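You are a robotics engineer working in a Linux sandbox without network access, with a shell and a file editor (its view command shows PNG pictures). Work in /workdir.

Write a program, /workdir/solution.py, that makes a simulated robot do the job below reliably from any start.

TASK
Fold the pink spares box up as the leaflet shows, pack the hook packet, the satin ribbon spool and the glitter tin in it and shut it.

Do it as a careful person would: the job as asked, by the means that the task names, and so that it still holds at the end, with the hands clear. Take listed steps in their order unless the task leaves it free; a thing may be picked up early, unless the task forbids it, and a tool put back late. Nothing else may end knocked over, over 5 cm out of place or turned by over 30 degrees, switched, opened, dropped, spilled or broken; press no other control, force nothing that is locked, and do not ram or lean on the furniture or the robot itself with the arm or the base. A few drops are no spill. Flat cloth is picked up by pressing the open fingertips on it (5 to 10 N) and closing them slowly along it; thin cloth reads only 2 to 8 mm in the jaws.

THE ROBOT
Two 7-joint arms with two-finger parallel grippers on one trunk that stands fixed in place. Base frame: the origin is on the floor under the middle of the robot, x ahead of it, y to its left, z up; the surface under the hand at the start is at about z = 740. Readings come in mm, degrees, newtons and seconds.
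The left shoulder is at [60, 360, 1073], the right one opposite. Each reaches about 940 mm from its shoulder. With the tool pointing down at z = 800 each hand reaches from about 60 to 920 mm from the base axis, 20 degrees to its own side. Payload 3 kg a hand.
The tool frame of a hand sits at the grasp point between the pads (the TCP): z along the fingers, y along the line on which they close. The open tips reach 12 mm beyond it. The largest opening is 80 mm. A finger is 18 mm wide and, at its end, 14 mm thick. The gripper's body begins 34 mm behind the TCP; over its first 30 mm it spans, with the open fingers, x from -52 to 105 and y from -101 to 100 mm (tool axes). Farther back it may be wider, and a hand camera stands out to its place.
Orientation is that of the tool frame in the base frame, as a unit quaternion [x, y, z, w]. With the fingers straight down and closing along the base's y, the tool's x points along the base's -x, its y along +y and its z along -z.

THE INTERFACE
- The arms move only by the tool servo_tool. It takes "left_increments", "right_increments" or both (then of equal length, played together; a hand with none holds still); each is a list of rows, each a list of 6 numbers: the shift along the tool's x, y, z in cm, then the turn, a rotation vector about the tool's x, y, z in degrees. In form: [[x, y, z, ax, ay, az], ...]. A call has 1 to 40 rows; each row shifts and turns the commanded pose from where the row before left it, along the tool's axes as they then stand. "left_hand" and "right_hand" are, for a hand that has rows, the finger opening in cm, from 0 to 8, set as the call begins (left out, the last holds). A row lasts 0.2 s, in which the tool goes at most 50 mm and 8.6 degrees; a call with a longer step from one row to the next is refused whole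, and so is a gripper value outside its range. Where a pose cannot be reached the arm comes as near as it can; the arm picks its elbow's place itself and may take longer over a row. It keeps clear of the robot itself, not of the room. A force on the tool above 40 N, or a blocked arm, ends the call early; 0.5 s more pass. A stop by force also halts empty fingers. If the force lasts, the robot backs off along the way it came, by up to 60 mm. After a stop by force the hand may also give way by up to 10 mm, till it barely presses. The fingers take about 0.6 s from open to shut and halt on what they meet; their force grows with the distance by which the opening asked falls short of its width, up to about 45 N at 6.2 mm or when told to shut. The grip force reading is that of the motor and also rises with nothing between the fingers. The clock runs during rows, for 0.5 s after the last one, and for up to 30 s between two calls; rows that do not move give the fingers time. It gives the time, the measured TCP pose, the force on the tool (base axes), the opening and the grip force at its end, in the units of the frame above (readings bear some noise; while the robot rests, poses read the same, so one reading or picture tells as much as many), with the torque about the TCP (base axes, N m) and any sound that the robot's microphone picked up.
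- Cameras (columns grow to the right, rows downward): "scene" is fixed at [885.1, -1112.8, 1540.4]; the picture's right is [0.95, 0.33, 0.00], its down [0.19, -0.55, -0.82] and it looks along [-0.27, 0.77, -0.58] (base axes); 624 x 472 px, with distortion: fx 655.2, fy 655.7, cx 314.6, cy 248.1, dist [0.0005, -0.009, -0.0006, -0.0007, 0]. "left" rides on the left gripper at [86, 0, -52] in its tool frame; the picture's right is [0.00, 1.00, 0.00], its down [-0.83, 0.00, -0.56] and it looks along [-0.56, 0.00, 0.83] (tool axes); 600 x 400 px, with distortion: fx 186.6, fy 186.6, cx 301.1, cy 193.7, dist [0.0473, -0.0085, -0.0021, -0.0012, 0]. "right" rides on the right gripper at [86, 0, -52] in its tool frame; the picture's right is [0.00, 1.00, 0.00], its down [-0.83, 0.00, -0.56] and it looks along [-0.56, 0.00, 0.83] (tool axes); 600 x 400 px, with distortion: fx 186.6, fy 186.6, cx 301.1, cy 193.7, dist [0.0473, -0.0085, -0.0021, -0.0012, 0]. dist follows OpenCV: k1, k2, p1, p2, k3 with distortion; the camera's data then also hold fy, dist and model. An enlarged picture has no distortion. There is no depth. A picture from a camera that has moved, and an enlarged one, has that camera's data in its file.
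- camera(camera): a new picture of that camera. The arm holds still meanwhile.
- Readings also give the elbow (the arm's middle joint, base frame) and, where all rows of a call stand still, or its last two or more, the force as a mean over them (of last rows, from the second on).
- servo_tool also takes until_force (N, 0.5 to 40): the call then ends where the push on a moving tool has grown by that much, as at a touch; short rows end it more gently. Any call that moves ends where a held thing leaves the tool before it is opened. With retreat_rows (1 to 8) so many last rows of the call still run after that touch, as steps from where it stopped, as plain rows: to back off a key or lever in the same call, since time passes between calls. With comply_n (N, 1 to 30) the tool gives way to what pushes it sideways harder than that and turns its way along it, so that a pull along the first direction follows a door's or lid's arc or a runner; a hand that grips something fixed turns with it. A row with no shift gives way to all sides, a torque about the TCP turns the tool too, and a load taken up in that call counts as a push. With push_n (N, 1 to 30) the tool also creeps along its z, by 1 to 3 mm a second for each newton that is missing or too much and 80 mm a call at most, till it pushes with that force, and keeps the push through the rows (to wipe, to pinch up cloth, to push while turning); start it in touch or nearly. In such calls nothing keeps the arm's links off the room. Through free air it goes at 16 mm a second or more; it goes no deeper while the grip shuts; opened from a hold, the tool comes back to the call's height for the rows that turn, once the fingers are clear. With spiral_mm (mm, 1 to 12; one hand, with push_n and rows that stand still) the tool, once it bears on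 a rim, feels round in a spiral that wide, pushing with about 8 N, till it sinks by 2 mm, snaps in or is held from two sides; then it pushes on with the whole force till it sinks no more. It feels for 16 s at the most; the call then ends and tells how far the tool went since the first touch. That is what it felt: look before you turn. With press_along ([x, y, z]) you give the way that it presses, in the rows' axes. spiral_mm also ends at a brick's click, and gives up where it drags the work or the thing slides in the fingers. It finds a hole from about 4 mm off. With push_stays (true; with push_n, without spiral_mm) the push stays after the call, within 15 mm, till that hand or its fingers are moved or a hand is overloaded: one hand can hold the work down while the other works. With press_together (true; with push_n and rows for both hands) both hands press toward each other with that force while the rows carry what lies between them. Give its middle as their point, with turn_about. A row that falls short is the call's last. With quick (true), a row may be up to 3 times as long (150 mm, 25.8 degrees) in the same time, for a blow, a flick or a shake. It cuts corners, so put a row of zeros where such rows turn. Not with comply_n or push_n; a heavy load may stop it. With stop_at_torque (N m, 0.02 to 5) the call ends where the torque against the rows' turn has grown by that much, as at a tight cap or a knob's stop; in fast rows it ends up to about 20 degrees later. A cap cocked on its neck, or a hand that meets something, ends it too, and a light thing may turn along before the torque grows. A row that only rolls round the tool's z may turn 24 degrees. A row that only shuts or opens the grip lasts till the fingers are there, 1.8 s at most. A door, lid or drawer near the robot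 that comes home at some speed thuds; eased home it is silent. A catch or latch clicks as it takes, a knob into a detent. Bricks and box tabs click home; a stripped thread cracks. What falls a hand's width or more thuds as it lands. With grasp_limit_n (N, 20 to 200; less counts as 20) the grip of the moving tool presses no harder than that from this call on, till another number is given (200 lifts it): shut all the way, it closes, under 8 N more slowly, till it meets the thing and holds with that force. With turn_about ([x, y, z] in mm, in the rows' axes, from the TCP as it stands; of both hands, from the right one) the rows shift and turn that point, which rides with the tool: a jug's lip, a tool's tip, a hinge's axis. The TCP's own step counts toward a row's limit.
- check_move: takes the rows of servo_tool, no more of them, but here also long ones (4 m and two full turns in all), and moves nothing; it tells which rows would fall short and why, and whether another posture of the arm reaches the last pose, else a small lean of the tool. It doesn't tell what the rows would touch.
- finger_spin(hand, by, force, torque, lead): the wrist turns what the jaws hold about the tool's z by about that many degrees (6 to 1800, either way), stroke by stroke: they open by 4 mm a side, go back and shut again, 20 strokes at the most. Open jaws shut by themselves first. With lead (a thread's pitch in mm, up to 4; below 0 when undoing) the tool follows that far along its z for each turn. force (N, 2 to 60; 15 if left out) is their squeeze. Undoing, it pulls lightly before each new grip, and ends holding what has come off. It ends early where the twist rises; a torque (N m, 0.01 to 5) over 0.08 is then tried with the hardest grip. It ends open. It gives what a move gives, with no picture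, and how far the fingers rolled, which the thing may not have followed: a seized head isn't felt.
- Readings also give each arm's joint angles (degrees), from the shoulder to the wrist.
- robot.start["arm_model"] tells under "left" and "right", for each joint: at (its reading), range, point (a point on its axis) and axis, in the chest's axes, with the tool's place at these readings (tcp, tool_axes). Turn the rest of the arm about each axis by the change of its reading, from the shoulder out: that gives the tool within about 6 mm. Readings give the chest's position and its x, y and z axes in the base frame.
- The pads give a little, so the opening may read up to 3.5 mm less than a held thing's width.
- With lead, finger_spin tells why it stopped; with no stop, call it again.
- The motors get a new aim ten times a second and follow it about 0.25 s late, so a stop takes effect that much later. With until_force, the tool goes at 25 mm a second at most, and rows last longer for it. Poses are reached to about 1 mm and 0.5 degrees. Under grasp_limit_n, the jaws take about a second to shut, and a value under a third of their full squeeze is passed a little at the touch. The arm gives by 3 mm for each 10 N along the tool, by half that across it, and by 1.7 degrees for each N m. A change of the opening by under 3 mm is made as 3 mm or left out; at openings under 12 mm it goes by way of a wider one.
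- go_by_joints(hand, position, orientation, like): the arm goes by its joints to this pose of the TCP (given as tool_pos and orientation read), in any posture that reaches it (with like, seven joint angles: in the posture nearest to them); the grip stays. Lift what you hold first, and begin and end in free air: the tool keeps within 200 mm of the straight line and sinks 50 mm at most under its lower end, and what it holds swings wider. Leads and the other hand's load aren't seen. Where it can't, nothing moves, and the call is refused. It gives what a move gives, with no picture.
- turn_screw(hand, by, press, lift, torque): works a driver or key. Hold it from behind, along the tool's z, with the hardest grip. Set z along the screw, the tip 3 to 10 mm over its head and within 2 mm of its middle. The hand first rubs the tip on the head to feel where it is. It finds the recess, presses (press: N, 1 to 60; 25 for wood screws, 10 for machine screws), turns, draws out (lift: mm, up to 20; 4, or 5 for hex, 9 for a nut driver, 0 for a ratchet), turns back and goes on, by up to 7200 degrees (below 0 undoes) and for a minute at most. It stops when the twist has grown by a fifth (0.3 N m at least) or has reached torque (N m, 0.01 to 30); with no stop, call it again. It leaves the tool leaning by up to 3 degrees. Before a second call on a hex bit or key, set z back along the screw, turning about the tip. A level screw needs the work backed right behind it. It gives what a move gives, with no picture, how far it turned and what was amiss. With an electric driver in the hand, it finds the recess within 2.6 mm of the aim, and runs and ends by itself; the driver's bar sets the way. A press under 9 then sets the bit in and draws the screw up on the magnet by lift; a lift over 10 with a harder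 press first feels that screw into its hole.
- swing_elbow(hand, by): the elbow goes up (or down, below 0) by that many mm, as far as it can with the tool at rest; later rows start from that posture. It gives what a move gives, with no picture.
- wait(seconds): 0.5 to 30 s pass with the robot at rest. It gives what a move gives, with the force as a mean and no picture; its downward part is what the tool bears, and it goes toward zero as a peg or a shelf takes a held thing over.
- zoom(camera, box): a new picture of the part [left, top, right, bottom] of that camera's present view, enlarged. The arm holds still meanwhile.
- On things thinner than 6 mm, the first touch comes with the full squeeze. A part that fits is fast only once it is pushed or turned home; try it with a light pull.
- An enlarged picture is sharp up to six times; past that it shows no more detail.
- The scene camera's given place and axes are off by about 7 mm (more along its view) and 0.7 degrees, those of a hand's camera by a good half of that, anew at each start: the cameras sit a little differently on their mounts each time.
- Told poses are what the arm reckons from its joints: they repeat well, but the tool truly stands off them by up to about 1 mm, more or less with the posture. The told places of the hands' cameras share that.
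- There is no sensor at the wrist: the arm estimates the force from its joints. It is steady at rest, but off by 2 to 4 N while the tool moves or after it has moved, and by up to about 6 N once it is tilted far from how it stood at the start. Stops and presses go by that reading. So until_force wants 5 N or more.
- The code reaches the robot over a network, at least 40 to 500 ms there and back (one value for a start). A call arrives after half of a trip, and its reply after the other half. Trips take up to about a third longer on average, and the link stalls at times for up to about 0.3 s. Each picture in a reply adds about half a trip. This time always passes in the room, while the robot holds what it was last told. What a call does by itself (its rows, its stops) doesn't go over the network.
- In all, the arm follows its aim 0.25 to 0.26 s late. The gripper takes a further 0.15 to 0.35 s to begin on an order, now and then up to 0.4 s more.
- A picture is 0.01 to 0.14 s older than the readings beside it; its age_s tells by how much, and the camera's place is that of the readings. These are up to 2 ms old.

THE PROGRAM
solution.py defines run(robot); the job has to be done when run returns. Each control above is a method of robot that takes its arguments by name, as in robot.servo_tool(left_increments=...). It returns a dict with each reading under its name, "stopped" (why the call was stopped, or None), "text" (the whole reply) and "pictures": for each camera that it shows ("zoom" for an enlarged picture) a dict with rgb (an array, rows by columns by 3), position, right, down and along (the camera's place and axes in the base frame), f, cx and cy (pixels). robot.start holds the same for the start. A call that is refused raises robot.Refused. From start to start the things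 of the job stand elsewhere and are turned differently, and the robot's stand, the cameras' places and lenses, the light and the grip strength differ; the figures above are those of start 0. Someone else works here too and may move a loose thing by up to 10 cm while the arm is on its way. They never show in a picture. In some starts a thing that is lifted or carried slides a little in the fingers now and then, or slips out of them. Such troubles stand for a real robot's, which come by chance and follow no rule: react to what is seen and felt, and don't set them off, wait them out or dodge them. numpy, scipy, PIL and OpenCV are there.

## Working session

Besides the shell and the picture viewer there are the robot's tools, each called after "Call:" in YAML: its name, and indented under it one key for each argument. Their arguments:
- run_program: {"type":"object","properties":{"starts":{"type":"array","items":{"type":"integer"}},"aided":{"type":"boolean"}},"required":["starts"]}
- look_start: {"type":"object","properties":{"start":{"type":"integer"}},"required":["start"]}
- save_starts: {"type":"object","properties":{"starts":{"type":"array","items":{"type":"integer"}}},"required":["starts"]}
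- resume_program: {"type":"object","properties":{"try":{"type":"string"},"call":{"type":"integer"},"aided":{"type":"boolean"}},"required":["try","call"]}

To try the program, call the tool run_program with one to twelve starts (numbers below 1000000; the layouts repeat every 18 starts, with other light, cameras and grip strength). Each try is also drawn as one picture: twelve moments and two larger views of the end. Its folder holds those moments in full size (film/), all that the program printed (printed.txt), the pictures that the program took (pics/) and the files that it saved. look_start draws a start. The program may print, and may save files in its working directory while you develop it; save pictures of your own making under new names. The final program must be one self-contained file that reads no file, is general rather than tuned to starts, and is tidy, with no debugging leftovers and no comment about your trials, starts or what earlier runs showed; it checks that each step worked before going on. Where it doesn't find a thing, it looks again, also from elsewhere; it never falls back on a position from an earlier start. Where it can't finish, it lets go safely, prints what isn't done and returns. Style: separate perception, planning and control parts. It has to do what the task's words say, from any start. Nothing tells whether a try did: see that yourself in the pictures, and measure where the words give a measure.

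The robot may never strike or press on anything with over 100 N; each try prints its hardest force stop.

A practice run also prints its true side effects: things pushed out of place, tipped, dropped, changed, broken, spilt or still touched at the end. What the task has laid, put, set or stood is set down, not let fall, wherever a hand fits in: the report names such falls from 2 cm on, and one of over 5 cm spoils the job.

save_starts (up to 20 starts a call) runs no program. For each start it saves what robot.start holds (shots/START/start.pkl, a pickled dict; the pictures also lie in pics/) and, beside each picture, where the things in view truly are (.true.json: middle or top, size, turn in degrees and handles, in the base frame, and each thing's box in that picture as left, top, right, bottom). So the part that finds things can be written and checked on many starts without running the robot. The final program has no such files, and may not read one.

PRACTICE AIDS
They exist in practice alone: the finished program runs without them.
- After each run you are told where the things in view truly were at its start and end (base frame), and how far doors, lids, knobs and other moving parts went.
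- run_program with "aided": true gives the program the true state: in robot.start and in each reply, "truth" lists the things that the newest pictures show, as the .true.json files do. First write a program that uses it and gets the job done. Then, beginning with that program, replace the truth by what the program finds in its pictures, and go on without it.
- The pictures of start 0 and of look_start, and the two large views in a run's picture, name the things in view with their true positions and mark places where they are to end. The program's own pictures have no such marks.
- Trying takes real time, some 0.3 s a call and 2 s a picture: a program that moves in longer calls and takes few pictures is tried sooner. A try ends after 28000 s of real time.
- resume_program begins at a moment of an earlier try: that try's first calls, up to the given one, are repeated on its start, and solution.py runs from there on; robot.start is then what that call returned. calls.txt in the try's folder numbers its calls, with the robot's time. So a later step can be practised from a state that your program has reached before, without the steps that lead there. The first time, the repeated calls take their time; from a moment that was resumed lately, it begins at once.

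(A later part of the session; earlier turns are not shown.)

```bash
cd /workdir; cat src/a_geom.py
```

```text
"""Folds the pink mailer box, packs three things in it and shuts it (units: mm, degrees, N)."""
import itertools
from collections import namedtuple

import cv2
import numpy as np
from scipy.spatial.transform import Rotation

# ======================================================================== geometry

X, Y, Z = np.eye(3)
HANDS = ('left', 'right')
TABLE_Z = 740.0
TIP = 12.2        # fingertips beyond the TCP
FINGER = 14.0     # thickness of a fingertip
HALF_PAD = 9.0    # half the width of a fingertip


def vec(*v):
    return np.array(v, float)


def unit(v):
    return np.asarray(v, float) / np.linalg.norm(v)


def rot(axis, degrees):
    return Rotation.from_rotvec(unit(axis) * np.radians(degrees)).as_matrix()


def heading(degrees):
    return rot(Z, degrees) @ X


def pointing_down(closing):
    """Tool orientation with the fingers straight down and closing along a level direction."""
    return np.column_stack([np.cross(closing, -Z), closing, -Z])


def leaned(R, toward, degrees):
    """The orientation R with the wrist tipped toward a level direction."""
    return rot(np.cross(Z, toward), degrees) @ R


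def other(hand):
    return 'right' if hand == 'left' else 'left'


def between(a, b, step, turn):
    """Poses from a (left out) to b, no more than step and turn apart."""
    rv = Rotation.from_matrix(a[1].T @ b[1]).as_rotvec()
    n = max(1, int(np.ceil(max(np.linalg.norm(b[0] - a[0]) / step, np.degrees(np.linalg.norm(rv)) / turn) - 1e-6)))
    return [(a[0] + (b[0] - a[0]) * k / n, a[1] @ Rotation.from_rotvec(rv * k / n).as_matrix())
            for k in range(1, n + 1)]


class Unfinished(Exception):
    """The job cannot go on."""


# ======================================================================== the box
# Box frame: origin on the table under the middle of the base, y toward the lid.

CARD = 3.0
Panel = namedtuple('Panel', 'parent hinge out outline')


def _panels():
    def both(half):
        return half + [(-x, y) for x, y in reversed(half)]

    ear = [(88.5, 63.2), (135, 63.2), (135, 103), (125, 122), (88.5, 122)]
    wing = [(82, 123), (98, 129), (110, 140), (119, 155), (124.5, 172), (124.5, 217), (82, 233)]
    table = [('base', None, (0, 0), (0, 1), both([(86.5, -66.5), (86.5, 66.5)])),
             ('front', 'base', (0, -66.5), (0, -1), both([(86, -66.5), (86, -118)])),
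             ('top', 'front', (0, -118), (0, -1), both([(82, -118), (82, -125)])),
             ('inner', 'top', (0, -125), (0, -1), both([(82, -125), (81, -172)])),
             ('back', 'base', (0, 66.5), (0, 1), both([(86, 66.5), (86, 118)])),
             ('lid', 'back', (0, 118), (0, 1), both([(82, 118), (82, 241)])),
             ('flap', 'lid', (0, 241), (0, 1), both([(77, 241), (65.5, 283)]))]
    for s, tag in ((1, '+'), (-1, '-')):
        table += [('side' + tag, 'base', (s * 86.5, 0), (s, 0),
                   [(s * 86.5, -63.2), (s * 137, -63.2), (s * 137, 63.2), (s * 86.5, 63.2)]),
                  ('front ear' + tag, 'side' + tag, (s * 112, -63.2), (0, -1), [(s * x, -y) for x, y in ear]),
                  ('back ear' + tag, 'side' + tag, (s * 112, 63.2), (0, 1), [(s * x, y) for x, y in ear]),
                  ('wing' + tag, 'lid', (s * 82, 195), (s, 0), [(s * x, y) for x, y in wing])]
    return {name: Panel(parent, vec(*hinge, CARD / 2), vec(*out, 0), np.array([(x, y, CARD / 2) for x, y in outline]))
            for name, parent, hinge, out, outline in table}


PANELS = _panels()


def panel_frames(angles):
    """For each panel the motion (R, t) that takes it from the flat blank to where these crease angles put it."""
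    frames = {'base': (np.eye(3), np.zeros(3))}
    for name, panel in PANELS.items():
        if panel.parent:
            R, t = frames[panel.parent]
            axis = np.cross(panel.out, Z)
            fold = cv2.Rodrigues(axis * np.radians(angles.get(name, 0.0)))[0]
            frames[name] = (R @ fold, t + R @ (panel.hinge - fold @ panel.hinge))
    return frames


def distance_to_card(points, angles):
    """Distance from points in the box frame to the nearest panel."""
    nearest = np.full(points.shape[:-1], np.inf)
    for name, (R, t) in panel_frames(angles).items():
        outline = PANELS[name].outline
        flat = (points - t) @ R
        gap = np.maximum(np.maximum(outline.min(0) - flat, flat - outline.max(0)), 0)
        nearest = np.minimum(nearest, np.linalg.norm(gap, axis=-1) - CARD / 2)
    return nearest


class Box:
    """Where the box stands and how far its creases are folded."""

    def __init__(self, x, y, yaw, angles=None, z=TABLE_Z):
        self.origin, self.yaw, self.angles = vec(x, y, z), yaw, dict(angles or {})
        self.R = rot(Z, yaw)

    def to_world(self, points):
        return points @ self.R.T + self.origin

    def from_world(self, points):
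        return (points - self.origin) @ self.R

    def place(self, pose):
        return self.to_world(pose[0]), self.R @ pose[1]


class Block:
    """A cuboid in the room that the arms have to keep off."""

    def __init__(self, centre, axes, size):
        self.centre, self.axes, self.half = centre, axes, vec(*size) / 2

    def distance(self, points):
        excess = np.abs((points - self.centre) @ self.axes) - self.half
        return np.linalg.norm(np.maximum(excess, 0), axis=-1) + np.minimum(excess.max(-1), 0)


def leaflet_blocks(foot, yaw):
    """The leaflet on its stand, from the middle of its foot and the way along it, and the wall at its back."""
    level = rot(Z, yaw)
    board = level @ rot(X, 63)
    return [Block(foot + 148 * board[:, 1], board, (420, 297, 6)), Block(foot + level @ vec(0, 400, 500), level, (3000, 400, 2000))]


# ======================================================================== the arms

def _hand_balls():
    """Balls (x, y, z, radius in the tool frame) that fill the hand and the link that carries it."""
    balls = [(0, y, 66, 20) for y in range(-81, 82, 18)] + [(0, y, 100, 27) for y in range(-75, 76, 25)]
    balls += [(-39, y, h, 14) for y in (-22, 0, 22) for h in (70, 86)]
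    balls += [(96, 0, 77, 19), (70, 0, 90, 8), (48, 0, 100, 8), (0, -62, 163, 28), (0, 80, 140, 20)]
    balls += [(0, 0, h, 46) for h in (160, 195, 230, 265)]
    return np.array([(x, y, TIP - h, r) for x, y, h, r in balls], float)


HAND_BALLS = _hand_balls()
HAND_RADII = HAND_BALLS[:, 3]
FOREARM_BALLS = np.array([(0, -25, 52), (0, 20, 55), (0, 72, 53), (-55, 62, 52), (-115, 48, 54), (-175, 32, 58),
                          (-60, 0, 50), (-240, 5, 60), (-300, 0, 58)], float)     # along it, inward, radius
ARM_RADII = np.concatenate([HAND_RADII, FOREARM_BALLS[:, 2], [72, 68, 68, 68]])


class Arm:
    """Kinematics and bulk of one arm. The methods work on stacks of postures."""

    def __init__(self, start, hand):
        model = start['arm_model'][hand]
        chest, at = np.array(start['chest axes'], float).T, np.array(start['chest position'], float)
        self.zero = np.array(model['at'], float)
        self.low, self.high = np.array(model['range'], float).T
        self.axes = np.array([unit(chest @ a) for a in model['axis']])
        self.points = np.array(model['point'], float) @ chest.T + at
        self.tcp, self.tool = chest @ model['tcp'] + at, chest @ np.array(model['tool_axes'], float).T
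        self.cross = np.array([np.cross(np.eye(3), a) for a in self.axes])
        self.shoulder = self.points[0]
        self.inward = -np.sign(self.shoulder[1])

    def forward(self, q):
        """TCP, tool axes, and a point and the axis of each joint."""
        turn = np.radians(q - self.zero)[:, :, None, None]
        turns = np.eye(3) + np.sin(turn) * self.cross + (1 - np.cos(turn)) * (self.cross @ self.cross)
        R, t = np.tile(np.eye(3), (len(q), 1, 1)), np.zeros((len(q), 3))
        points, axes = [], []
        for i in range(7):
            points.append(R @ self.points[i] + t)
            axes.append(R @ self.axes[i])
            R = R @ turns[:, i]
            t = points[-1] - R @ self.points[i]
        return R @ self.tcp + t, R @ self.tool, np.stack(points, 1), np.stack(axes, 1)

    def inverse(self, p, R, q, steps, swivel=None):
        """Postures near q that reach the poses, and by how much they miss them."""
        for step in range(steps):
            tcp, tool, points, axes = self.forward(q)
            error = np.concatenate([(p - tcp) / 300, Rotation.from_matrix(R @ tool.transpose(0, 2, 1)).as_rotvec()], 1)
            Jt = np.concatenate([np.cross(axes, tcp[:, None] - points) / 300, axes], 2)
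            J = Jt.transpose(0, 2, 1)
            dq = np.zeros(q.shape + (1,))
            if swivel is not None and step < steps - 4:
                dq[:, 2, 0] = 0.6 * np.radians(swivel - q[:, 2])
            dq = (dq + Jt @ np.linalg.solve(J @ Jt + 1e-3 * np.eye(6), error[..., None] - J @ dq))[..., 0]
            dq *= np.minimum(1, 0.5 / (np.abs(dq).max(1, keepdims=True) + 1e-9))
            q = np.clip(q + np.degrees(dq), self.low, self.high)
        return q, 300 * np.linalg.norm(error, axis=1)

    def postures(self, p, R, swivel):
        """Elbow-up postures for the poses, with the last joint as near to the middle of its range as can be."""
        q = np.tile(vec(0, 20, 0, 120, 0, 45, 0), (len(p), 1))
        q[:, 0] = self.axes[0, 2] * np.degrees(np.arctan2(p[:, 1] - self.shoulder[1], p[:, 0] - self.shoulder[0]))
        _, tool, _, axes = self.forward(q)
        roll = np.degrees(np.arctan2((R[:, :, 0] * tool[:, :, 1]).sum(1), (R[:, :, 0] * tool[:, :, 0]).sum(1)))
        roll *= (axes[:, 6] * tool[:, :, 2]).sum(1)
        middle = (self.low[6] + self.high[6]) / 2
        q[:, 6] = np.clip((roll - middle + 180) % 360 - 180 + middle, self.low[6], self.high[6])
        return self.inverse(p, R, q, 22, swivel)

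    def trip(self, start, end):
        """The tool's poses as the joints go evenly between postures, and the posture that the servo would end in."""
        tcp = self.forward(np.array([start, end]))[0]
        count = int(max(np.abs(end - start).max() / 12, np.linalg.norm(tcp[1] - tcp[0]) / 40)) + 2
        share = (1 - np.cos(np.linspace(0, np.pi, count + 1)[1:])) / 4 + np.linspace(0, 0.5, count + 1)[1:]
        p, R, _, _ = self.forward(start + share[:, None] * (end - start))
        q = start[None]
        for i in range(count):
            q = self.inverse(p[i:i + 1], R[i:i + 1], q, 3)[0]
        return list(zip(p, R)), q[0]

    def margin(self, q):
        """Degrees left to the nearest joint limit or to a stretched elbow."""
        return np.minimum(np.minimum(q - self.low, self.high - q).min(-1), q[..., 3] - 32)

    def balls(self, q):
        """Centres of the balls of ARM_RADII."""
        tcp, tool, points, axes = self.forward(q)
        elbow, wrist = points[:, 3], points[:, 4]
        along = axes[:, 4] * np.sign(((wrist - elbow) * axes[:, 4]).sum(1))[:, None]
        links = [wrist + a * along + self.inward * b * axes[:, 5] for a, b, _ in FOREARM_BALLS]
        links += [elbow] + [self.shoulder + k * (points[:, 2] - self.shoulder) for k in (0.2, 0.5, 0.8)]
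        hand = tcp[:, None] + HAND_BALLS[:, :3] @ tool.transpose(0, 2, 1)
        return np.concatenate([hand, np.stack(links, 1)], 1)


def gap_between(a, b):
    """Least gap between each of the arm sweeps a and each of the arm stands b (stacks of ball centres)."""
    radii = (np.tile(ARM_RADII, a.shape[1])[:, None] + ARM_RADII).astype(np.float32)
    b = b.astype(np.float32)
    bb = (b ** 2).sum(-1)[:, None]
    gaps = []
    for sweep in a.reshape(len(a), -1, 3).astype(np.float32):
        square = (sweep ** 2).sum(-1)[:, None] + bb - 2 * sweep @ b.transpose(0, 2, 1)
        gaps.append((np.sqrt(np.maximum(square, 0)) - radii).min((1, 2)))
    return np.array(gaps)
```

```bash
cd /workdir; cat src/c_plan.py
```

```text
# ======================================================================== planning: strokes
# A stroke is a list of legs; a leg is one servo call. All poses are in the box frame.

Key = namedtuple('Key', 'p R angles')                       # a pose, and the creases as they stand by then
Leg = namedtuple('Leg', 'keys opening options', defaults=(None, {}))
Way = namedtuple('Way', 'cost legs')                        # one way of making a stroke

HOVER = 125.0
WIDE = 80.0


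class Crease:
    """A level crease, and the stretch of card beyond it. Angles count from the table."""

    def __init__(self, hinge, out, length):
        self.hinge, self.out, self.length, self.along = hinge, out, length, np.cross(out, Z)

    @classmethod
    def of(cls, name, shift=0.0):
        panel = PANELS[name]
        return cls(panel.hinge + shift * np.cross(panel.out, Z), panel.out, ((panel.outline - panel.hinge) @ panel.out).max())

    def direction(self, angle):
        return self.out * np.cos(np.radians(angle)) + Z * np.sin(np.radians(angle))

    def face(self, angle, radius):
        """The point of the card's outer face at this radius."""
        return self.hinge + radius * self.direction(angle) - CARD / 2 * self.direction(angle + 90)


def key(point, R, spot, angles):
    """The pose that brings a spot of the hand (tool frame) to a point."""
    return Key(point - R @ spot, R, angles)


def moved(k, shift):
    return Key(k.p + shift, k.R, k.angles)


def raised(k, height):
    return moved(k, height * Z)


def low_corner(R):
    """Where along the tool's x the fingertips are lowest."""
    return -HALF_PAD * np.sign(R[2, 0]) if abs(R[2, 0]) > 0.02 else 0.0


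def hold_ways(places, headings, leans, opening=WIDE, height=CARD):
    """Ways to press the box on the table with both fingertips."""
    ways = []
    for (x, y), angle, lean in itertools.product(places, headings, leans):
        R = pointing_down(heading(angle))
        R = leaned(R, R[:, 0], lean)
        down = key(vec(x, y, height), R, vec(low_corner(R), 0, TIP), None)
        ways.append(Way(abs(lean) / 20, [Leg([raised(down, h) for h in (HOVER, 22, 8, 2, 0)], opening)]))
    return ways


class Pusher:
    """A flat of a fingertip that faces a crease from outside: the pad of the outer finger, or the flanks of both."""

    def __init__(self, crease, flip, sway, folded, pad):
        self.crease, self.flip, self.folded, self.pad = crease, flip, folded, pad
        self.upright = leaned(pointing_down(flip * (crease.out if pad else crease.along)), crease.along, sway)
        self.thickness = FINGER if pad else 2 * HALF_PAD

    def at(self, point, tilt, angle):
        R = leaned(self.upright, self.crease.out, tilt)
        if self.pad:
            return key(point, R, vec(low_corner(R), self.flip * WIDE / 2, TIP), self.folded(angle))
        return key(point, R, vec(-HALF_PAD * np.sign(R[:, 0] @ self.crease.out), 0, TIP), self.folded(angle))

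    def by_edge(self, steps):
        """Keys at (distance out, height) from the foot of the flat panel's edge."""
        edge = self.crease.face(0, self.crease.length)
        return [self.at(edge + out * self.crease.out + height * Z, 4, 0) for out, height in steps]

    def push(self, angle, tilt, depth, squeeze):
        """The key that has the card at an angle: up to about upright by its edge, beyond that by its face."""
        crease = self.crease
        if angle < 90 - tilt:
            point = crease.face(angle, crease.length) - depth * (rot(crease.along, -tilt) @ Z)
        else:
            point = crease.face(angle, crease.length - depth)
            point = point - max(self.thickness * np.sin(np.radians(angle + tilt - 180)), 0) * crease.direction(angle + 90)
        return self.at(point - squeeze * crease.out, tilt, angle)


def prise_ways(name, angles, shifts, peak, squeeze, dwell=1.5):
    """Ways to take a flat panel up by friction on its edge and to bend it to a peak angle."""
    ways = []
    for shift, flip, sway in itertools.product(shifts, (1, -1), (0, 10, -10)):
        pad = Pusher(Crease.of(name, shift), flip, sway, lambda angle: {**angles, name: angle}, pad=True)
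        inward = -pad.crease.out

        def arc(steps):
            return [pad.push(a, np.interp(a, (15, 70), (4, 12)), np.interp(a, (10, 35, 70), (8, 9, 13)),
                             np.interp(a, (20, 70), (6, 2))) for a in steps]

        lift = [(-5 - height ** 2 / 85, height) for height in (2, 5, 8, 12, 16, 20, 23)]
        back = arc(np.linspace(peak, 0.5 * peak - 4, 5)[1:])
        back[-1] = moved(back[-1], -8 * inward)
        legs = [Leg(pad.by_edge([(10, HOVER), (7, 22)]), WIDE),
                Leg(pad.by_edge([(7, 8), (7, 2), (7, 0), (4, 0), (0, 0), (-3, 0), (-5, 0)]), None, {'feel': squeeze * inward}),
                Leg(pad.by_edge(lift + [(-2, 20), (5, 12), (5, 3), (4, 0), (0, 0), (-3, 0), (-6, 0)]), None, {'feel': (squeeze - 3) * inward}),
                Leg(arc([12, 15, 19, *np.linspace(24, peak, int(peak / 8))]), None, {'dwell': dwell}),
                Leg(back + [raised(back[-1], 45), raised(back[-1], HOVER - 30)])]
        ways.append(Way(abs(sway) / 8 + abs(shift - shifts[0]) / 60, legs))
    return ways


def overfold_ways(name, angles, shifts, peak, force):
    """Ways to push a raised panel over and press it down, so that it springs back to about upright."""
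    ways = []
    for shift, flip, lean in itertools.product(shifts, (1, -1), (12, 22)):
        flank = Pusher(Crease.of(name, shift), flip, 0, lambda angle: {**angles, name: angle}, pad=False)
        crease = flank.crease

        def arc(steps):
            return [flank.push(a, lean, np.interp(a, (50, 100), (11, 9)), 1) for a in steps]

        start = moved(arc([angles[name]])[0], 14 * crease.out)
        press = -force * crease.direction(90 - (180 - peak) / 2)
        back = arc(np.linspace(peak, 70, 7)[1:])
        legs = [Leg([raised(start, HOVER - 15), raised(start, 25), raised(start, 6), start], 0),
                Leg(arc(np.linspace(angles[name], peak, 17)), None, {'press': press}),
                Leg(back + [raised(back[-1], 45), raised(back[-1], HOVER - 30)])]
        ways.append(Way(abs(lean - 12) / 20 + abs(shift - shifts[0]) / 60, legs))
    return ways


def swing_ways(angles, shut):
    """Ways to push the raised back wall upright from behind, and to go on till the lid is at a given angle."""
    ways = []
    for x, flip, lean in itertools.product((0, 45, -45), (1, -1), (20, 32)):
        wall = Pusher(Crease(PANELS['back'].hinge + x * X, Y, 174.5), flip, 0, lambda a: {**angles, 'back': a}, pad=False)
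        lid = Pusher(Crease(vec(x, 66.5, 53), Y, 123), flip, 0, lambda a: {**angles, 'back': 90, 'lid': a - 90}, pad=False)
        keys = [wall.push(a, lean, 22, 0) for a in np.linspace(angles['back'], 90, 12)]
        start = moved(keys[0], 26 * Y)
        legs = [Leg([raised(start, 70), start], 0), Leg(keys, None, {'dwell': 1 if shut else 4})]
        if shut:
            legs += [Leg([lid.push(90 + a, lean, 22, 1) for a in np.linspace(low, high, 8)[1:]])
                     for low, high in zip((0, *shut), shut)]
        else:
            back = [wall.push(a, lean, 22, 0) for a in (78, 66, 54, 44)]
            legs += [Leg(back + [raised(moved(back[-1], 15 * Y), 70)])]
        ways.append(Way(abs(x) / 60 + lean / 40, legs))
    return ways


def steer_legs(name, spot, reach, flip, states, back, dwell):
    """Grips a standing panel at a spot, the fingers along reach (both as on the flat blank), and steers it."""
    held = np.column_stack([np.cross(flip * Z, reach), flip * Z, reach])

    def at(state, short=0.0):
        R, t = panel_frames(state)[name]
        return Key(R @ (spot - short * reach) + t, R @ held, state)

    start, end = at(states[0]), at(back[-1])
    return [Leg([raised(at(states[0], 35), 60), at(states[0], 35), start], 34), Leg([start], 0, {'grasp_limit_n': 20}),
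            Leg([at(s) for s in states[1:]], None, {'dwell': dwell}), Leg([at(s) for s in back]), Leg([end], 30),
            Leg([at(back[-1], 35), raised(at(back[-1], 35), 60)])]


def ear_ways(name, angles, peak=147):
    """Ways to turn an ear inward round its upright crease."""
    panel = PANELS[name]
    sign = np.sign(panel.hinge[0])
    spot = vec(sign * 127, panel.hinge[1] + 42 * panel.out[1], CARD / 2)
    angles = {**angles, panel.parent: min(angles[panel.parent], 87)}
    states = [{**angles, name: a} for a in np.linspace(angles.get(name, 0), peak, 19)]
    back = [{**angles, name: a} for a in np.linspace(peak, 0.6 * peak, 8)[1:]]
    return [Way(abs(sway) / 10, steer_legs(name, spot, rot(Z, sway) @ (-sign * X), flip, states, back, 4))
            for flip in (1, -1) for sway in (0, 12, -12)]


def rolled(angles, front, top, inner):
    return {**angles, 'front': front, 'top': top, 'inner': inner}


def lift_front_ways(angles):
    """Ways to raise the front wall some way by the upright inner wall."""
    top, inner = angles.get('top', 0), angles['inner']
    states = [rolled(angles, front, top, min(inner, 112 - front - top)) for front in np.linspace(angles.get('front', 0), 48, 13)]
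    return [Way(abs(sway) / 10 + abs(x) / 60, steer_legs('inner', vec(x, -163, CARD / 2), rot(Z, sway) @ Y, flip, states, states[-2:6:-2], 3))
            for flip in (1, -1) for x in (0, 25, -25, 50, -50) for sway in (0, 12, -12)]


def lift_back_ways(angles):
    """Ways to raise the back wall and the lid some way by the upright flap."""
    states = [{**angles, 'back': back, 'flap': angles['flap'] - back / 2} for back in np.linspace(0, 46, 14)]
    return [Way(abs(sway) / 10 + abs(x) / 60, steer_legs('flap', vec(x, 273, CARD / 2), rot(Z, sway) @ -Y, flip, states, states[-2:6:-2], 3))
            for flip in (1, -1) for x in (0, 40, -40) for sway in (0, 12, -12)]


def drag_ways(angles, shift, turn):
    """Ways to take the box by its front wall and slide it over the table, by a shift and a turn about its middle."""
    ways = []
    for x, flip, sway in itertools.product((0, 45, -45), (1, -1), (0, 15, -15)):
        grip = Key(vec(x, -63, 40), leaned(pointing_down(flip * Y), X, sway), angles)
        count = int(max(np.linalg.norm(shift) / 12, abs(turn) / 4)) + 2
        keys = [Key(rot(Z, share * turn) @ grip.p + share * shift, rot(Z, share * turn) @ grip.R, {})
                for share in np.linspace(0, 1, count)]
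        legs = [Leg([raised(grip, HOVER - 30), raised(grip, 20), grip], 36), Leg([grip], 0, {'grasp_limit_n': 20}), Leg(keys),
                Leg(keys[-1:], 36), Leg([raised(keys[-1], HOVER - 30)])]
        ways.append(Way(abs(x) / 60 + abs(sway) / 10, legs))
    return ways


def roll_front_ways(angles):
    """Ways to stand the front wall up with one pad, roll the inner wall over the ears with the other and press it home."""
    # The tip of the outer pad (y, z), the tilt of the hand, its opening, and the inner crease by then.
    closing = [(-71, 50, 38, 66, 95), (-71, 50, 38, 56, 95), (-71, 50, 38, 46, 95), (-71, 50, 38, 36, 95)]
    sinking = [(-70.5, 48, 34, 36, 95), (-70, 46, 30, 36, 95), (-70, 44, 27, 36, 95), (-70, 42, 24, 36, 100), (-70, 40, 22, 36, 105)]
    pinching = [(-70, 35, 17, 30, 120), (-70, 30, 12, 24, 135), (-69.5, 24, 6, 18, 150), (-69, 16, 0, 14, 170)]
    ways = []
    for flip, x, sway in itertools.product((1, -1), (0, 25, -25, 48, -48), (0, 12, -12)):
        def at(y, z, tilt, opening, roll, front=88):
            R = leaned(leaned(pointing_down(-flip * Y), X, sway * min(tilt / 20, 1)), -Y, tilt)
            return key(vec(x, y, z), R, vec(0, flip * opening / 2, TIP), rolled(angles, front, 0, roll))

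        def behind(front, gap=0.0):
            slope, steep = np.radians(front), np.radians(max(front, 62))
            y, z = vec(-68, 1.5) + 58 * vec(-np.cos(slope), np.sin(slope)) + 9.5 * vec(np.cos(steep), -np.sin(steep))
            return at(y - gap, z, np.interp(front, (20, 60), (28, 38)), WIDE, 100, front)

        start = behind(angles['front'], 14)
        legs = [Leg([raised(start, 90), raised(start, 20), start], WIDE), Leg([behind(a) for a in np.linspace(angles['front'], 87, 14)])]
        legs += [Leg([at(*step)], step[3], {'grasp_limit_n': 200}) for step in closing]
        legs += [Leg([at(*step) for step in sinking], None, {'dwell': 1})]
        legs += [Leg([at(*step)] * 2, step[3]) for step in pinching]
        ways.append(Way(abs(sway) / 10 + abs(x) / 60, legs))
    return ways


# ======================================================================== planning: arms

Choice = namedtuple('Choice', 'cost hand legs postures')
SWIVELS = (0, 35)


def shortfall(gap, least, wanted):
    """A cost that grows as a gap falls below the wanted one, and forbids it under the least."""
    return np.where(gap < least, 100 + least - gap, 4 * (np.maximum(wanted - gap, 0) / (wanted - least)) ** 2)


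class Planner:
    """Chooses among ways, hands and postures those that keep clear of limits, card, room and the other arm."""

    def __init__(self, start):
        self.arms = {hand: Arm(start, hand) for hand in HANDS}
        self.obstacles = []

    def rate(self, hand, box, ways, states=None):
        """All ways in all elbow swivels: their choices, and the balls that the arm sweeps."""
        arm = self.arms[hand]
        keys = [[k for leg in way.legs for k in leg.keys] for way in ways] * len(SWIVELS)
        p = box.to_world(np.array([[k.p for k in row] for row in keys]))
        R = box.R @ np.array([[k.R for k in row] for row in keys])
        swivel = np.repeat(SWIVELS, len(ways))
        q, miss = arm.postures(p[:, 0], R[:, 0], swivel)
        path, balls, card, last = [q], [], np.inf, None
        for i in range(p.shape[1]):
            if i:
                big = np.einsum('nij,nij->n', R[:, i], R[:, i - 1]).min() < 2.5
                q, error = arm.inverse(p[:, i], R[:, i], q, 9 if big else 3)
                miss = np.maximum(miss, error)
                path.append(q)
            if last is None or i == p.shape[1] - 1 or np.abs(p[:, i] - last).max() > 12:
                last = p[:, i]
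                balls.append(arm.balls(q))
                local = box.from_world(balls[-1][:, :len(HAND_RADII)])
                for angles in states or [keys[0][i].angles]:
                    card = np.minimum(card, (distance_to_card(local, angles) - HAND_RADII).min(1))
        path, balls = np.stack(path, 1), np.stack(balls, 1)
        cost = np.array([way.cost for way in ways] * len(SWIVELS)) + swivel / 50 + 100 * (miss > 1.5)
        cost += shortfall(arm.margin(path).min(1), 3, 18) + shortfall(card, -1, 7)
        cost += shortfall((balls[..., 2] - ARM_RADII).min((1, 2)) - box.origin[2], 21, 30)
        cost += shortfall(self.room_gap(balls), 5, 35)
        return [Choice(c, hand, ways[i % len(ways)].legs, path[i]) for i, c in enumerate(cost)], balls

    def room_gap(self, balls):
        gap = np.full(len(balls), np.inf)
        for block in self.obstacles:
            gap = np.minimum(gap, (block.distance(balls) - ARM_RADII).min((1, 2)))
        return gap

    def best(self, hand, box, ways, count, states=None):
        choices, balls = self.rate(hand, box, ways, states)
        order = np.argsort([c.cost for c in choices])[:count]
        return [choices[i] for i in order], balls[order]

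    def alone(self, box, ways, hands=HANDS):
        return min((self.best(hand, box, ways, 1)[0][0] for hand in hands), key=lambda c: c.cost)

    def pair(self, box, works, holds, present=None):
        """The best stroke together with the best hold for the other hand. A present hold is kept if it serves."""
        keys = [k for leg in works[0].legs for k in leg.keys]
        states = list({tuple(round(a / 12) for a in k.angles.values()): k.angles for k in keys}.values())
        found = []
        for hand in HANDS:
            strokes, sweeps = self.best(hand, box, works, 24)
            grips, stands = self.best(other(hand), box, holds, 40, states)
            stands = stands[:, -1]
            if present is not None and present.hand != hand:
                grips = [c._replace(cost=c.cost - 3) if c.legs is present.legs else c for c in grips]
            gaps = gap_between(sweeps, stands)
            cost = np.add.outer([c.cost for c in strokes], [c.cost for c in grips]) + 2 * shortfall(gaps, 11, 30)
            i, j = np.unravel_index(cost.argmin(), cost.shape)
            found.append((cost[i, j], strokes[i], grips[j], gaps[i, j]))
        return min(found, key=lambda f: f[0])

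    def park(self, hand, q):
        """A posture high up on the arm's own side, with the hand turned as it is in q."""
        return vec(8, -20, 0, 137, 0, 63, np.clip(q[6], -180, 90))

    def trip_gap(self, hand, start, end, others, box):
        """How near the arm comes to anything as its joints go from one posture to another."""
        q = start + np.linspace(0, 1, 14)[1:, None] * (end - start)
        balls = self.arms[hand].balls(q)
        stand = self.arms[other(hand)].balls(others[None])
        card = distance_to_card(box.from_world(balls[:, :len(HAND_RADII)]), box.angles) - HAND_RADII
        return min(gap_between(balls[None], stand)[0, 0], self.room_gap(balls[None])[0], card.min() + 10)

    def route(self, box, now, goals):
        """Trips (hand, posture) that bring each hand in turn to the start of its choice."""
        first = goals[0].hand
        best = None
        for parked in ((), (other(first),), (first,), (other(first), first), (first, other(first))):
            if any(now[hand] is None for hand in parked):
                continue
            at = {hand: q if q is not None else goals[0].postures[-1] for hand, q in now.items()}
            trips = [(hand, self.park(hand, at[hand]), None) for hand in parked]
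            trips += [(goal.hand, goal.postures[0], goal) for goal in goals]
            gap = np.inf
            for hand, q, goal in trips:
                gap = min(gap, self.trip_gap(hand, at[hand], q, at[other(hand)], box))
                at[hand] = q
                if goal is not None:
                    sweep = self.arms[hand].balls(goal.postures[::3])
                    gap = min(gap, 15 + gap_between(sweep[None], self.arms[other(hand)].balls(at[other(hand)][None]))[0, 0])
                    at[hand] = goal.postures[-1]
            score = min(gap, 25) - 2 * len(parked)
            if best is None or score > best[0]:
                best = score, trips
        return best[1]
```

```bash
cd /workdir; cat src/d_ctrl.py; cat dev/steps.py; cat dev/dbg.py | cut -c1-220; cat dev/x11.py; cat dev/fake.py; cat mk.sh
```

```text
# ======================================================================== control

def row(a, b):
    """The servo row that leads from one pose to another."""
    turn = Rotation.from_matrix(a[1].T @ b[1]).as_rotvec(degrees=True)
    return np.concatenate([a[1].T @ (b[0] - a[0]) / 10, turn]).tolist()


class Hands:
    """Moves the arms and keeps their latest readings."""

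    def __init__(self, robot, planner):
        self.robot, self.planner = robot, planner
        self.reading = dict(robot.start)
        self.aim = {hand: self.pose(hand) for hand in HANDS}
        self.holding = None

    def note(self, reply):
        self.reading.update(reply)
        return reply

    def pose(self, hand):
        return (np.array(self.reading[hand + '_tool_pos'], float),
                Rotation.from_quat(self.reading[hand + '_orientation']).as_matrix())

    def joints(self, hand):
        return np.array(self.reading[hand + '_joint angles'], float)

    def force(self, hand):
        return np.array(self.reading[hand + '_ft_force'], float)

    def wait(self, seconds):
        self.note(self.robot.wait(seconds=seconds))

    def servo(self, hand, poses, opening=None, step=36, turn=8, **options):
        """Takes a hand through poses (base frame). Tells whether it got to the last one."""
        path = [self.aim[hand]]
        for pose in poses:
            path += between(path[-1], pose, step, turn)
        if opening is not None:
            options[hand + '_hand'] = opening / 10
        done, jolts = 0, 0
        while done < len(path) - 1:
            part = [self.aim[hand]] + path[done + 1:done + 41]
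            options[hand + '_increments'] = [row(a, b) for a, b in zip(part, part[1:])]
            reply = self.note(self.robot.servo_tool(**options))
            if reply['stopped'] or any('out of reach' in name for name in reply):
                self.aim[hand] = self.pose(hand)
                jolts += 1
                self.press_again(other(hand))
                if 'limit' not in (reply['stopped'] or '') or jolts > 1:
                    return False
                nearest = np.argmin([np.linalg.norm(p - self.aim[hand][0]) for p, _ in part])
                path = [self.aim[hand]] + between(self.aim[hand], part[nearest], step, turn) + path[done + nearest + 1:]
                done = 0
            else:
                done += len(part) - 1
                self.aim[hand] = part[-1]
        return True

    def go(self, hand, q):
        """Takes an arm to a posture. The servo does not steer the elbow, so that is set on the way if need be."""
        arm = self.planner.arms[hand]
        poses, reached = arm.trip(self.joints(hand), q)
        if np.abs(reached - q).max() > 14:
            for share in (0.6, 0.3, 0.0):
                waypoint = q + (1 - share) * (self.planner.park(hand, q) - q) * vec(1, 1, 0, 1, 0, 1, 0)
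                if self.go_by_joints(hand, waypoint):
                    break
            poses, reached = arm.trip(self.joints(hand), q)
        return self.servo(hand, poses, step=60, turn=16, quick=True)

    def go_by_joints(self, hand, q):
        p, R, _, _ = self.planner.arms[hand].forward(q[None])
        try:
            reply = self.note(self.robot.go_by_joints(hand=hand, position=p[0].tolist(), like=q.tolist(),
                                                      orientation=Rotation.from_matrix(R[0]).as_quat().tolist()))
        except self.robot.Refused:
            return False
        self.aim[hand] = self.pose(hand) if reply['stopped'] else (p[0], R[0])
        return True

    def follow(self, hand, box, legs):
        """Plays the legs of a stroke. What a leg feels of the card shifts the box for the legs after it."""
        for leg in legs:
            options = dict(leg.options)
            dwell, feel, press = (options.pop(name, None) for name in ('dwell', 'feel', 'press'))
            if not self.servo(hand, [box.place(k) for k in leg.keys], leg.opening, **options):
                return False
            if feel is not None:
                box.origin = box.origin + self.lean_on(hand, box.R @ feel)
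            if press is not None:
                self.press(hand, box.R @ press, rows=22)
            if dwell:
                self.wait(dwell)
        return True

    def lean_on(self, hand, force):
        """Shifts the hand along a force till it pushes about that hard. Gives the shift."""
        way, shift = unit(force), 0.0
        for _ in range(3):
            missing = np.linalg.norm(force) + self.force(hand) @ way
            step = np.clip(missing / 2, -2, 3.5)
            if -4 < missing < 2 or not self.servo(hand, [(self.aim[hand][0] + step * way, self.aim[hand][1])] * 2):
                break
            shift += step
        return shift * way

    def press(self, hand, force, rows, **options):
        along = self.aim[hand][1].T @ unit(force)
        self.note(self.robot.servo_tool(**{hand + '_increments': [[0] * 6] * rows}, push_n=float(np.linalg.norm(force)),
                                        press_along=along.tolist(), **options))

    def hold(self, box, choice):
        """Presses the blank on the table and leaves the push standing."""
        hand = choice.hand
        self.follow(hand, box, choice.legs)
        self.holding = choice
        self.press_again(hand)

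    def press_again(self, hand):
        if self.holding is not None and self.holding.hand == hand:
            self.press(hand, -28 * Z, rows=4, push_stays=True)

    def let_go(self):
        if self.holding is not None:
            hand, self.holding = self.holding.hand, None
            p, R = self.aim[hand]
            self.servo(hand, [(p + height * Z, R) for height in (8, 20, HOVER)])
            self.aim[hand] = self.pose(hand)
def holds(name,phase):
    s=np.sign(PANELS[name].out[0]); lean=(0,12,-12,24,-24)
    if name.startswith('side'): return hold_ways([(-s*x,0) for x in((55,68) if phase==1 else (10,30))],(90,270),lean)
    if name.startswith('wing'): return hold_ways([(-s*x,182) for x in((52,70) if phase==1 else (20,45))],(90,270),lean,50)
    if name=='flap' and phase==1: return hold_ways([(0,135),(0,150)],(0,180),(24,-24,35,-35),60)+hold_ways([(55,170),(-55,170)],(90,270),(0,12,-12),60)
    if name=='flap': return hold_ways([(0,135),(0,155)],(0,180),lean,60)
BASE=hold_ways([(x,104) for x in(-52,0,52)],(90,270),(0,10,-10))
LID=hold_ways([(x,160) for x in(-25,0,25)],(0,180),(0,15,-15))
RIM=hold_ways([(x,-62) for x in(-25,0,25)],(0,180),(0,15,-15,28,-28),60,54.5)
def lock(L,w):
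    H=L.H; S=L.spy; h=w.hand; box=L.box(); p,R=H.aim[h]
    H.servo(h,[(p,R)]*4,8); down=0
    for i in range(10):
        down+=np.clip((35-H.force(h)[2])/3.5,0,6)
        H.servo(h,[(p-down*Z,leaned(R,box.R@Y,min(i,4)))]*(2 if i<3 else 8))
        S.say('lock',i,round(down,1),box.from_world(H.pose(h)[0]),(box.R.T@H.force(h)).round(),H.reading.get('heard'))
        if 'click' in H.reading['text']: break
    H.servo(h,[(p-(down-5)*Z,R)],34); H.aim[h]=H.pose(h)
    H.servo(h,[(p+10*Z,R),(p+110*Z,R)])
def sides(L):
    A=lambda: dict(L.box().angles)
    for t in '+-': L.do('prise side'+t,prise_ways('side'+t,A(),(0,30,-30),65,11),holds('side'+t,1))
    for t in '-+': L.do('over side'+t,overfold_ways('side'+t,A(),(0,25,-25),140,26),holds('side'+t,2))
def front(L):
    A=lambda: dict(L.box().angles)
    for t in '-+': L.do('front ear'+t,ear_ways('front ear'+t,A()),LID+BASE)
    L.do('inner',prise_ways('inner',A(),(0,),138,12,4),BASE)
    L.do('lift',lift_front_ways(A()),BASE)
    lock(L,L.do('roll',roll_front_ways(A()),BASE))
def drag(L,shift):
    L.H.let_go(); box=L.box(); w=L.P.alone(box,drag_ways(box.angles,shift,0)); L.spy.say('drag',w.cost,w.hand); L.bring(box,[w]); L.run(w)
def lidparts(L):
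    A=lambda: dict(L.box().angles)
    for t in '-+': L.do('back ear'+t,ear_ways('back ear'+t,A()),RIM)
    for n in ('wing+','wing-','flap'): L.do('prise '+n,prise_ways(n,A(),(0,45,-45) if n=='flap' else (0,),65,10 if n=='flap' else 9),holds(n,1))
    for n in ('flap','wing+','wing-')[::-1]: L.do('over '+n,overfold_ways(n,A(),(0,),172,18),holds(n,2))
def back(L):
    A=lambda: dict(L.box().angles)
    L.do('lift back',lift_back_ways(A()),RIM)
    L.do('swing',swing_ways(A(),()),RIM,shots=(-1,),at=(0,60,60),half=190)
def shut(L):
    A=lambda: dict(L.box().angles)
    ways=swing_ways(A(),(30,45,60,76)); w=L.setup('shut',ways,RIM); L.run(w,shots=(-1,),at=(0,0,60),half=150)
    H=L.H; H.let_go(); h=w.hand; box=L.box(); p,R=H.aim[h]
    H.servo(h,[(p+box.R@vec(0,-3*k/8,-26*k/8),R) for k in range(1,9)]); H.press(h,-12*Z,20); L.spy.say(H.reading.get('heard'))
    H.servo(h,[(p-20*Z,R),(p-10*Z,R),(p,R),(p+100*Z,R)]); H.wait(3); L.spy.shot(box.to_world(vec(0,0,50)),150)

# ---- development helpers
np.set_printoptions(precision=1,suppress=True,linewidth=220)
NAMES={'left side':'side-','right side':'side+','left front ear':'front ear-','right front ear':'front ear+','left back ear':'back ear-','right back ear':'back ear+','front wall':'front','wall top':'top','inner wall':'in
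class Spy:
    """wraps robot: logs calls, keeps the truth"""
    def __init__(s,robot): s.last={}; s.fresh={}; s.r=robot; s.start=robot.start; s.Refused=robot.Refused; s.T={}; s.n=0; s.take(robot.start); s.scene=robot.start.get('pictures',{}).get('scene')
    def take(s,r):
        s.last={**s.last,**r}; tr=r.get('truth')
        if tr:
            things=tr['things'] if isinstance(tr,dict) and 'things' in tr else tr
            if isinstance(things,dict): things=[t for v in things.values() for t in (v['things'] if isinstance(v,dict) else v)]
            s.fresh={}
            for t in things:
                n=t['name'].replace('pink spares box ',''); s.T[NAMES.get(n,n)]=t; s.fresh[NAMES.get(n,n)]=t
    def angles(s,fresh=True): return {k:t['now'] for k,t in (s.fresh if fresh else s.T).items() if 'now' in t}
    def ang(s): return ' '.join(f'{k.replace("front ear","fe").replace("back ear","be")}={v:.0f}' for k,v in sorted(s.angles().items()) if abs(v)>1) if hasattr(s,'fresh') else ''
    def box(s):
        t=s.T['pink spares box']; b=Box(*t['centre'][:2],t['yaw'],s.angles(False))
        A=[];B=[]
        for n,(R,tt) in panel_frames(b.angles).items():
            if n in s.fresh and n in('side+','side-','front','back','lid','flap','top','inner') and 'pink spares box' in s.fresh and (PANELS[n].parent=='base' or PANELS[n].parent in s.fresh): A.append((R@PANELS[n].hinge+
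        if len(A)>=2:
            A=np.array(A+[[0,0]]);B=np.array(B+[t['centre'][:2]]); a=A-A.mean(0); c=B-B.mean(0)
            yaw=np.degrees(np.arctan2((a[:,0]*c[:,1]-a[:,1]*c[:,0]).sum(),(a*c).sum())); o=B.mean(0)-rot(Z,yaw)[:2,:2]@A.mean(0)
            b=Box(*o,yaw,b.angles)
        return b
    def __getattr__(s,name):
        f=getattr(s.r,name)
        def call(**k):
            s.n+=1
            try: r=f(**k)
            except s.Refused as e:
                print(s.n,name,'REFUSED',e,file=open('log.txt','a')); raise
            s.take(r)
            if name=='camera' and k['camera']=='scene': s.scene=r['pictures']['scene']
            if name not in('camera','zoom','check_move'):
                h=k.get('hand') or ('left' if 'left_increments' in k else 'right')
                extra=[e for e in r['text'].split('chest axes')[-1].split('\n')[1:] if e and not e.startswith(('stops so far','truth'))]
                bx=s.T.get('pink spares box',{})
                print(s.n,f"{r['time']:.0f}s",name[:5],h[0],len(k.get(h+'_increments',[])),np.array(r[h+'_tool_pos']),'F',np.array(r[h+'_ft_force']).round(),'w',r[h+'_grip_width'],(r['stopped'] or '')[:170],*([r['left_jo
            return r
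        return call
    def say(s,*a): print('#',*a,file=open('log.txt','a'))
    def shot(s,P,half=150):
        if s.scene is None: s.camera(camera='scene')
        p=s.scene; d=np.asarray(P)-p['position']; z=d@p['along']; u=p['f']*(d@p['right'])/z+p['cx']; v=p['f']*(d@p['down'])/z+p['cy']; k=half*p['f']/z
        H,W=p['rgb'].shape[:2]; u=np.clip(u,k*1.3,W-k*1.3); v=np.clip(v,k,H-k)
        return s.zoom(camera='scene',box=[int(u-k*1.3),int(v-k),int(u+k*1.3),int(v+k)])
def why(P,box,ch):
    arm=P.arms[ch.hand]; keys=[(i,k) for i,l in enumerate(ch.legs) for k in l.keys]; B=arm.balls(ch.postures)
    out=[]
    for (i,k),b,q in zip(keys,B,ch.postures):
        loc=box.from_world(b[:len(HAND_RADII)]); d=distance_to_card(loc,k.angles or box.angles)-HAND_RADII
        out.append((d.min(),i,d.argmin(),loc[d.argmin()].round(),{n:round(v) for n,v in (k.angles or {}).items() if n in('front','top','back','lid')}))
    m=min(out,key=lambda o:o[0]); miss=np.linalg.norm(arm.forward(ch.postures)[0]-box.to_world(np.array([k.p for _,k in keys])),axis=1).max()
    return f'card {m[0]:.0f} leg {m[1]} ball {m[2]} at {m[3]} {m[4]} table {(B[...,2]-ARM_RADII).min()-740:.0f} margin {arm.margin(ch.postures).min():.0f} room {P.room_gap(B[None])[0]:.0f} miss {miss:.0f}'
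class Lab:
    def __init__(s,robot,n=1):
        import pickle
        s.spy=Spy(robot); st=dict(robot.start)
        if 'arm_model' not in st: st={**st,**MODEL}
        s.P=Planner(st); s.H=Hands(s.spy,s.P); s.angles={}
        t=s.spy.T.get('box leaflet') or {'centre':[590,434,873],'yaw':0}
        s.P.obstacles=leaflet_blocks(vec(*t['centre'][:2],TABLE_Z)-96*heading(t['yaw']+90),t['yaw'])
    def box(s):
        b=s.spy.box(); b.angles={**s.angles,**({} if 'FAKE' in globals() else s.spy.angles())}; s.angles=b.angles; return b
    def bring(s,box,goals):
        H=s.H; now={h:(None if H.holding is not None and H.holding.hand==h else H.joints(h)) for h in HANDS}
        if H.holding is not None:
            trips=[(goals[0].hand,goals[0].postures[0],goals[0])]
            if s.P.trip_gap(goals[0].hand,H.joints(goals[0].hand),goals[0].postures[0],H.joints(H.holding.hand),box)<12: trips=[(goals[0].hand,s.P.park(goals[0].hand,goals[0].postures[0]),None)]+trips
        else: trips=s.P.route(box,now,goals)
        for h,q,g in trips:
            H.go(h,q)
            if g is not None and g is not goals[-1]: H.hold(box,g)
    def setup(s,name,works,holds):
        box=s.box(); H=s.H; c,w,h,gap=s.P.pair(box,works,holds,H.holding)
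        s.spy.say(name,f'cost {c:.1f} gap {gap:.0f}',w.hand,f'{w.cost:.1f} {h.cost:.1f}','hold',h.legs[0].keys[-1].p,h.legs[0].keys[-1].R[:,0],why(s.P,box,w) if w.cost>5 else '')
        if H.holding is not None and h.legs is H.holding.legs and h.hand==H.holding.hand: s.bring(box,[w])
        else: H.let_go(); s.bring(box,[h,w])
        return w
    def do(s,name,works,holds,shots=(),at=(0,0,30),half=130):
        w=s.setup(name,works,holds); s.run(w,shots,at,half); return w
    def run(s,w,shots=(),at=(0,0,30),half=130):
        box=s.box()
        for i,leg in enumerate(w.legs):
            if not s.H.follow(w.hand,box,[leg]): s.spy.say('LEG FAILED',i); s.spy.shot(box.to_world(np.array(at,float)),half); raise SystemExit
            if 'FAKE' in globals():
                for n,v in (leg.keys[-1].angles or {}).items(): s.angles[n]=v
                if 'press' in leg.options: top={n:v*0.6 for n,v in s.angles.items() if v>130}
                if i==len(w.legs)-1 and any('press' in l.options for l in w.legs): s.angles.update(top)
            if i in shots or i-len(w.legs) in shots: s.spy.shot(box.to_world(np.array(at,float)),half)
MODEL={'arm_model': {'left': {'at': [17.82, 6.24, 4.09, 116.64, -0.53, 57.13, 22.16], 'range': [[-164.0, 164.0], [-99.0, 99.0], [-164.0, 164.0], [6.0, 174.0], [-164.0, 164.0], [-33.0, 179.0], [-209.0, 119.0]], 'point': [
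def run(robot):
  try:
    L=Lab(robot); sides(L); front(L); drag(L,vec(0,-70,0)); lidparts(L); back(L); shut(L)
  except SystemExit: pass
"""kinematic stand-in for smoke tests: python3 dev/fake.py N"""
import sys,pickle,json,os,numpy as np
os.chdir('/tmp'); open('log.txt','w')
G={}; exec(compile(open('/workdir/solution.py').read(),'solution.py','exec'),G)
Rot=G['Rotation']
class Fake:
    class Refused(Exception): pass
    def __init__(s,n):
        s.start=pickle.load(open(f'/workdir/shots/{n}/start.pkl','rb')); s.start['truth']=json.load(open(f'/workdir/shots/{n}/pics/000_scene.true.json'))['things']
        s.A={h:G['Arm'](s.start,h) for h in('left','right')}; s.q={h:s.A[h].zero.copy() for h in s.A}; s.t=0; s.cmd={h:s.fk(h) for h in s.A}; s.w={h:80. for h in s.A}
    def fk(s,h): p,R,_,_=s.A[h].forward(s.q[h][None]); return p[0],R[0]
    def rep(s,**k):
        r={k:v for k,v in s.start.items() if k not in('pictures','arm_model')}; r.update(time=s.t,text='chest axes',**k)
        for h in s.A: p,R=s.fk(h); r.update({h+'_tool_pos':p.tolist(),h+'_orientation':Rot.from_matrix(R).as_quat().tolist(),h+'_joint angles':s.q[h].tolist(),h+'_grip_width':s.w[h]})
        return r
    def servo_tool(s,**k):
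        for h in s.A:
            rows=k.get(h+'_increments')
            if not rows: continue
            assert len(rows)<=40
            if h+'_hand' in k: s.w[h]=k[h+'_hand']*10
            for r in np.array(rows):
                assert np.linalg.norm(r[:3])<=5*(3 if k.get('quick') else 1) and np.linalg.norm(r[3:])<=8.6*(3 if k.get('quick') else 1),r
                p,R=s.cmd[h]; s.cmd[h]=(p+R@r[:3]*10,R@Rot.from_rotvec(r[3:],degrees=True).as_matrix())
                q,e=s.A[h].inverse(s.cmd[h][0][None],s.cmd[h][1][None],s.q[h][None],5); s.q[h]=q[0]; s.t+=.2
                if e[0]>2: print('out of reach',h,e,q); return s.rep(**{h+' hand out of reach':1})
        s.t+=.7; return s.rep()
    def go_by_joints(s,hand,position,orientation,like):
        s.t+=2+np.abs(np.array(like)-s.q[hand]).max()/50; s.q[hand]=np.array(like); s.cmd[hand]=s.fk(hand); return s.rep()
    def wait(s,seconds): s.t+=seconds; return s.rep()
    def camera(s,camera): return s.rep(pictures=s.start['pictures'])
    def zoom(s,camera,box): return s.rep(pictures={'zoom':s.start['pictures'][camera]})
G["FAKE"]=1; f=Fake(int(sys.argv[1])); G['run'](f); print('ok',round(f.t),'s'); print(''.join(l for l in open('log.txt') if l[0]=='#'))
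#!/bin/bash
cd /workdir; cat src/[a-d]_*.py dev/dbg.py dev/steps.py "$@" > solution.py; python3 -m py_compile solution.py
```

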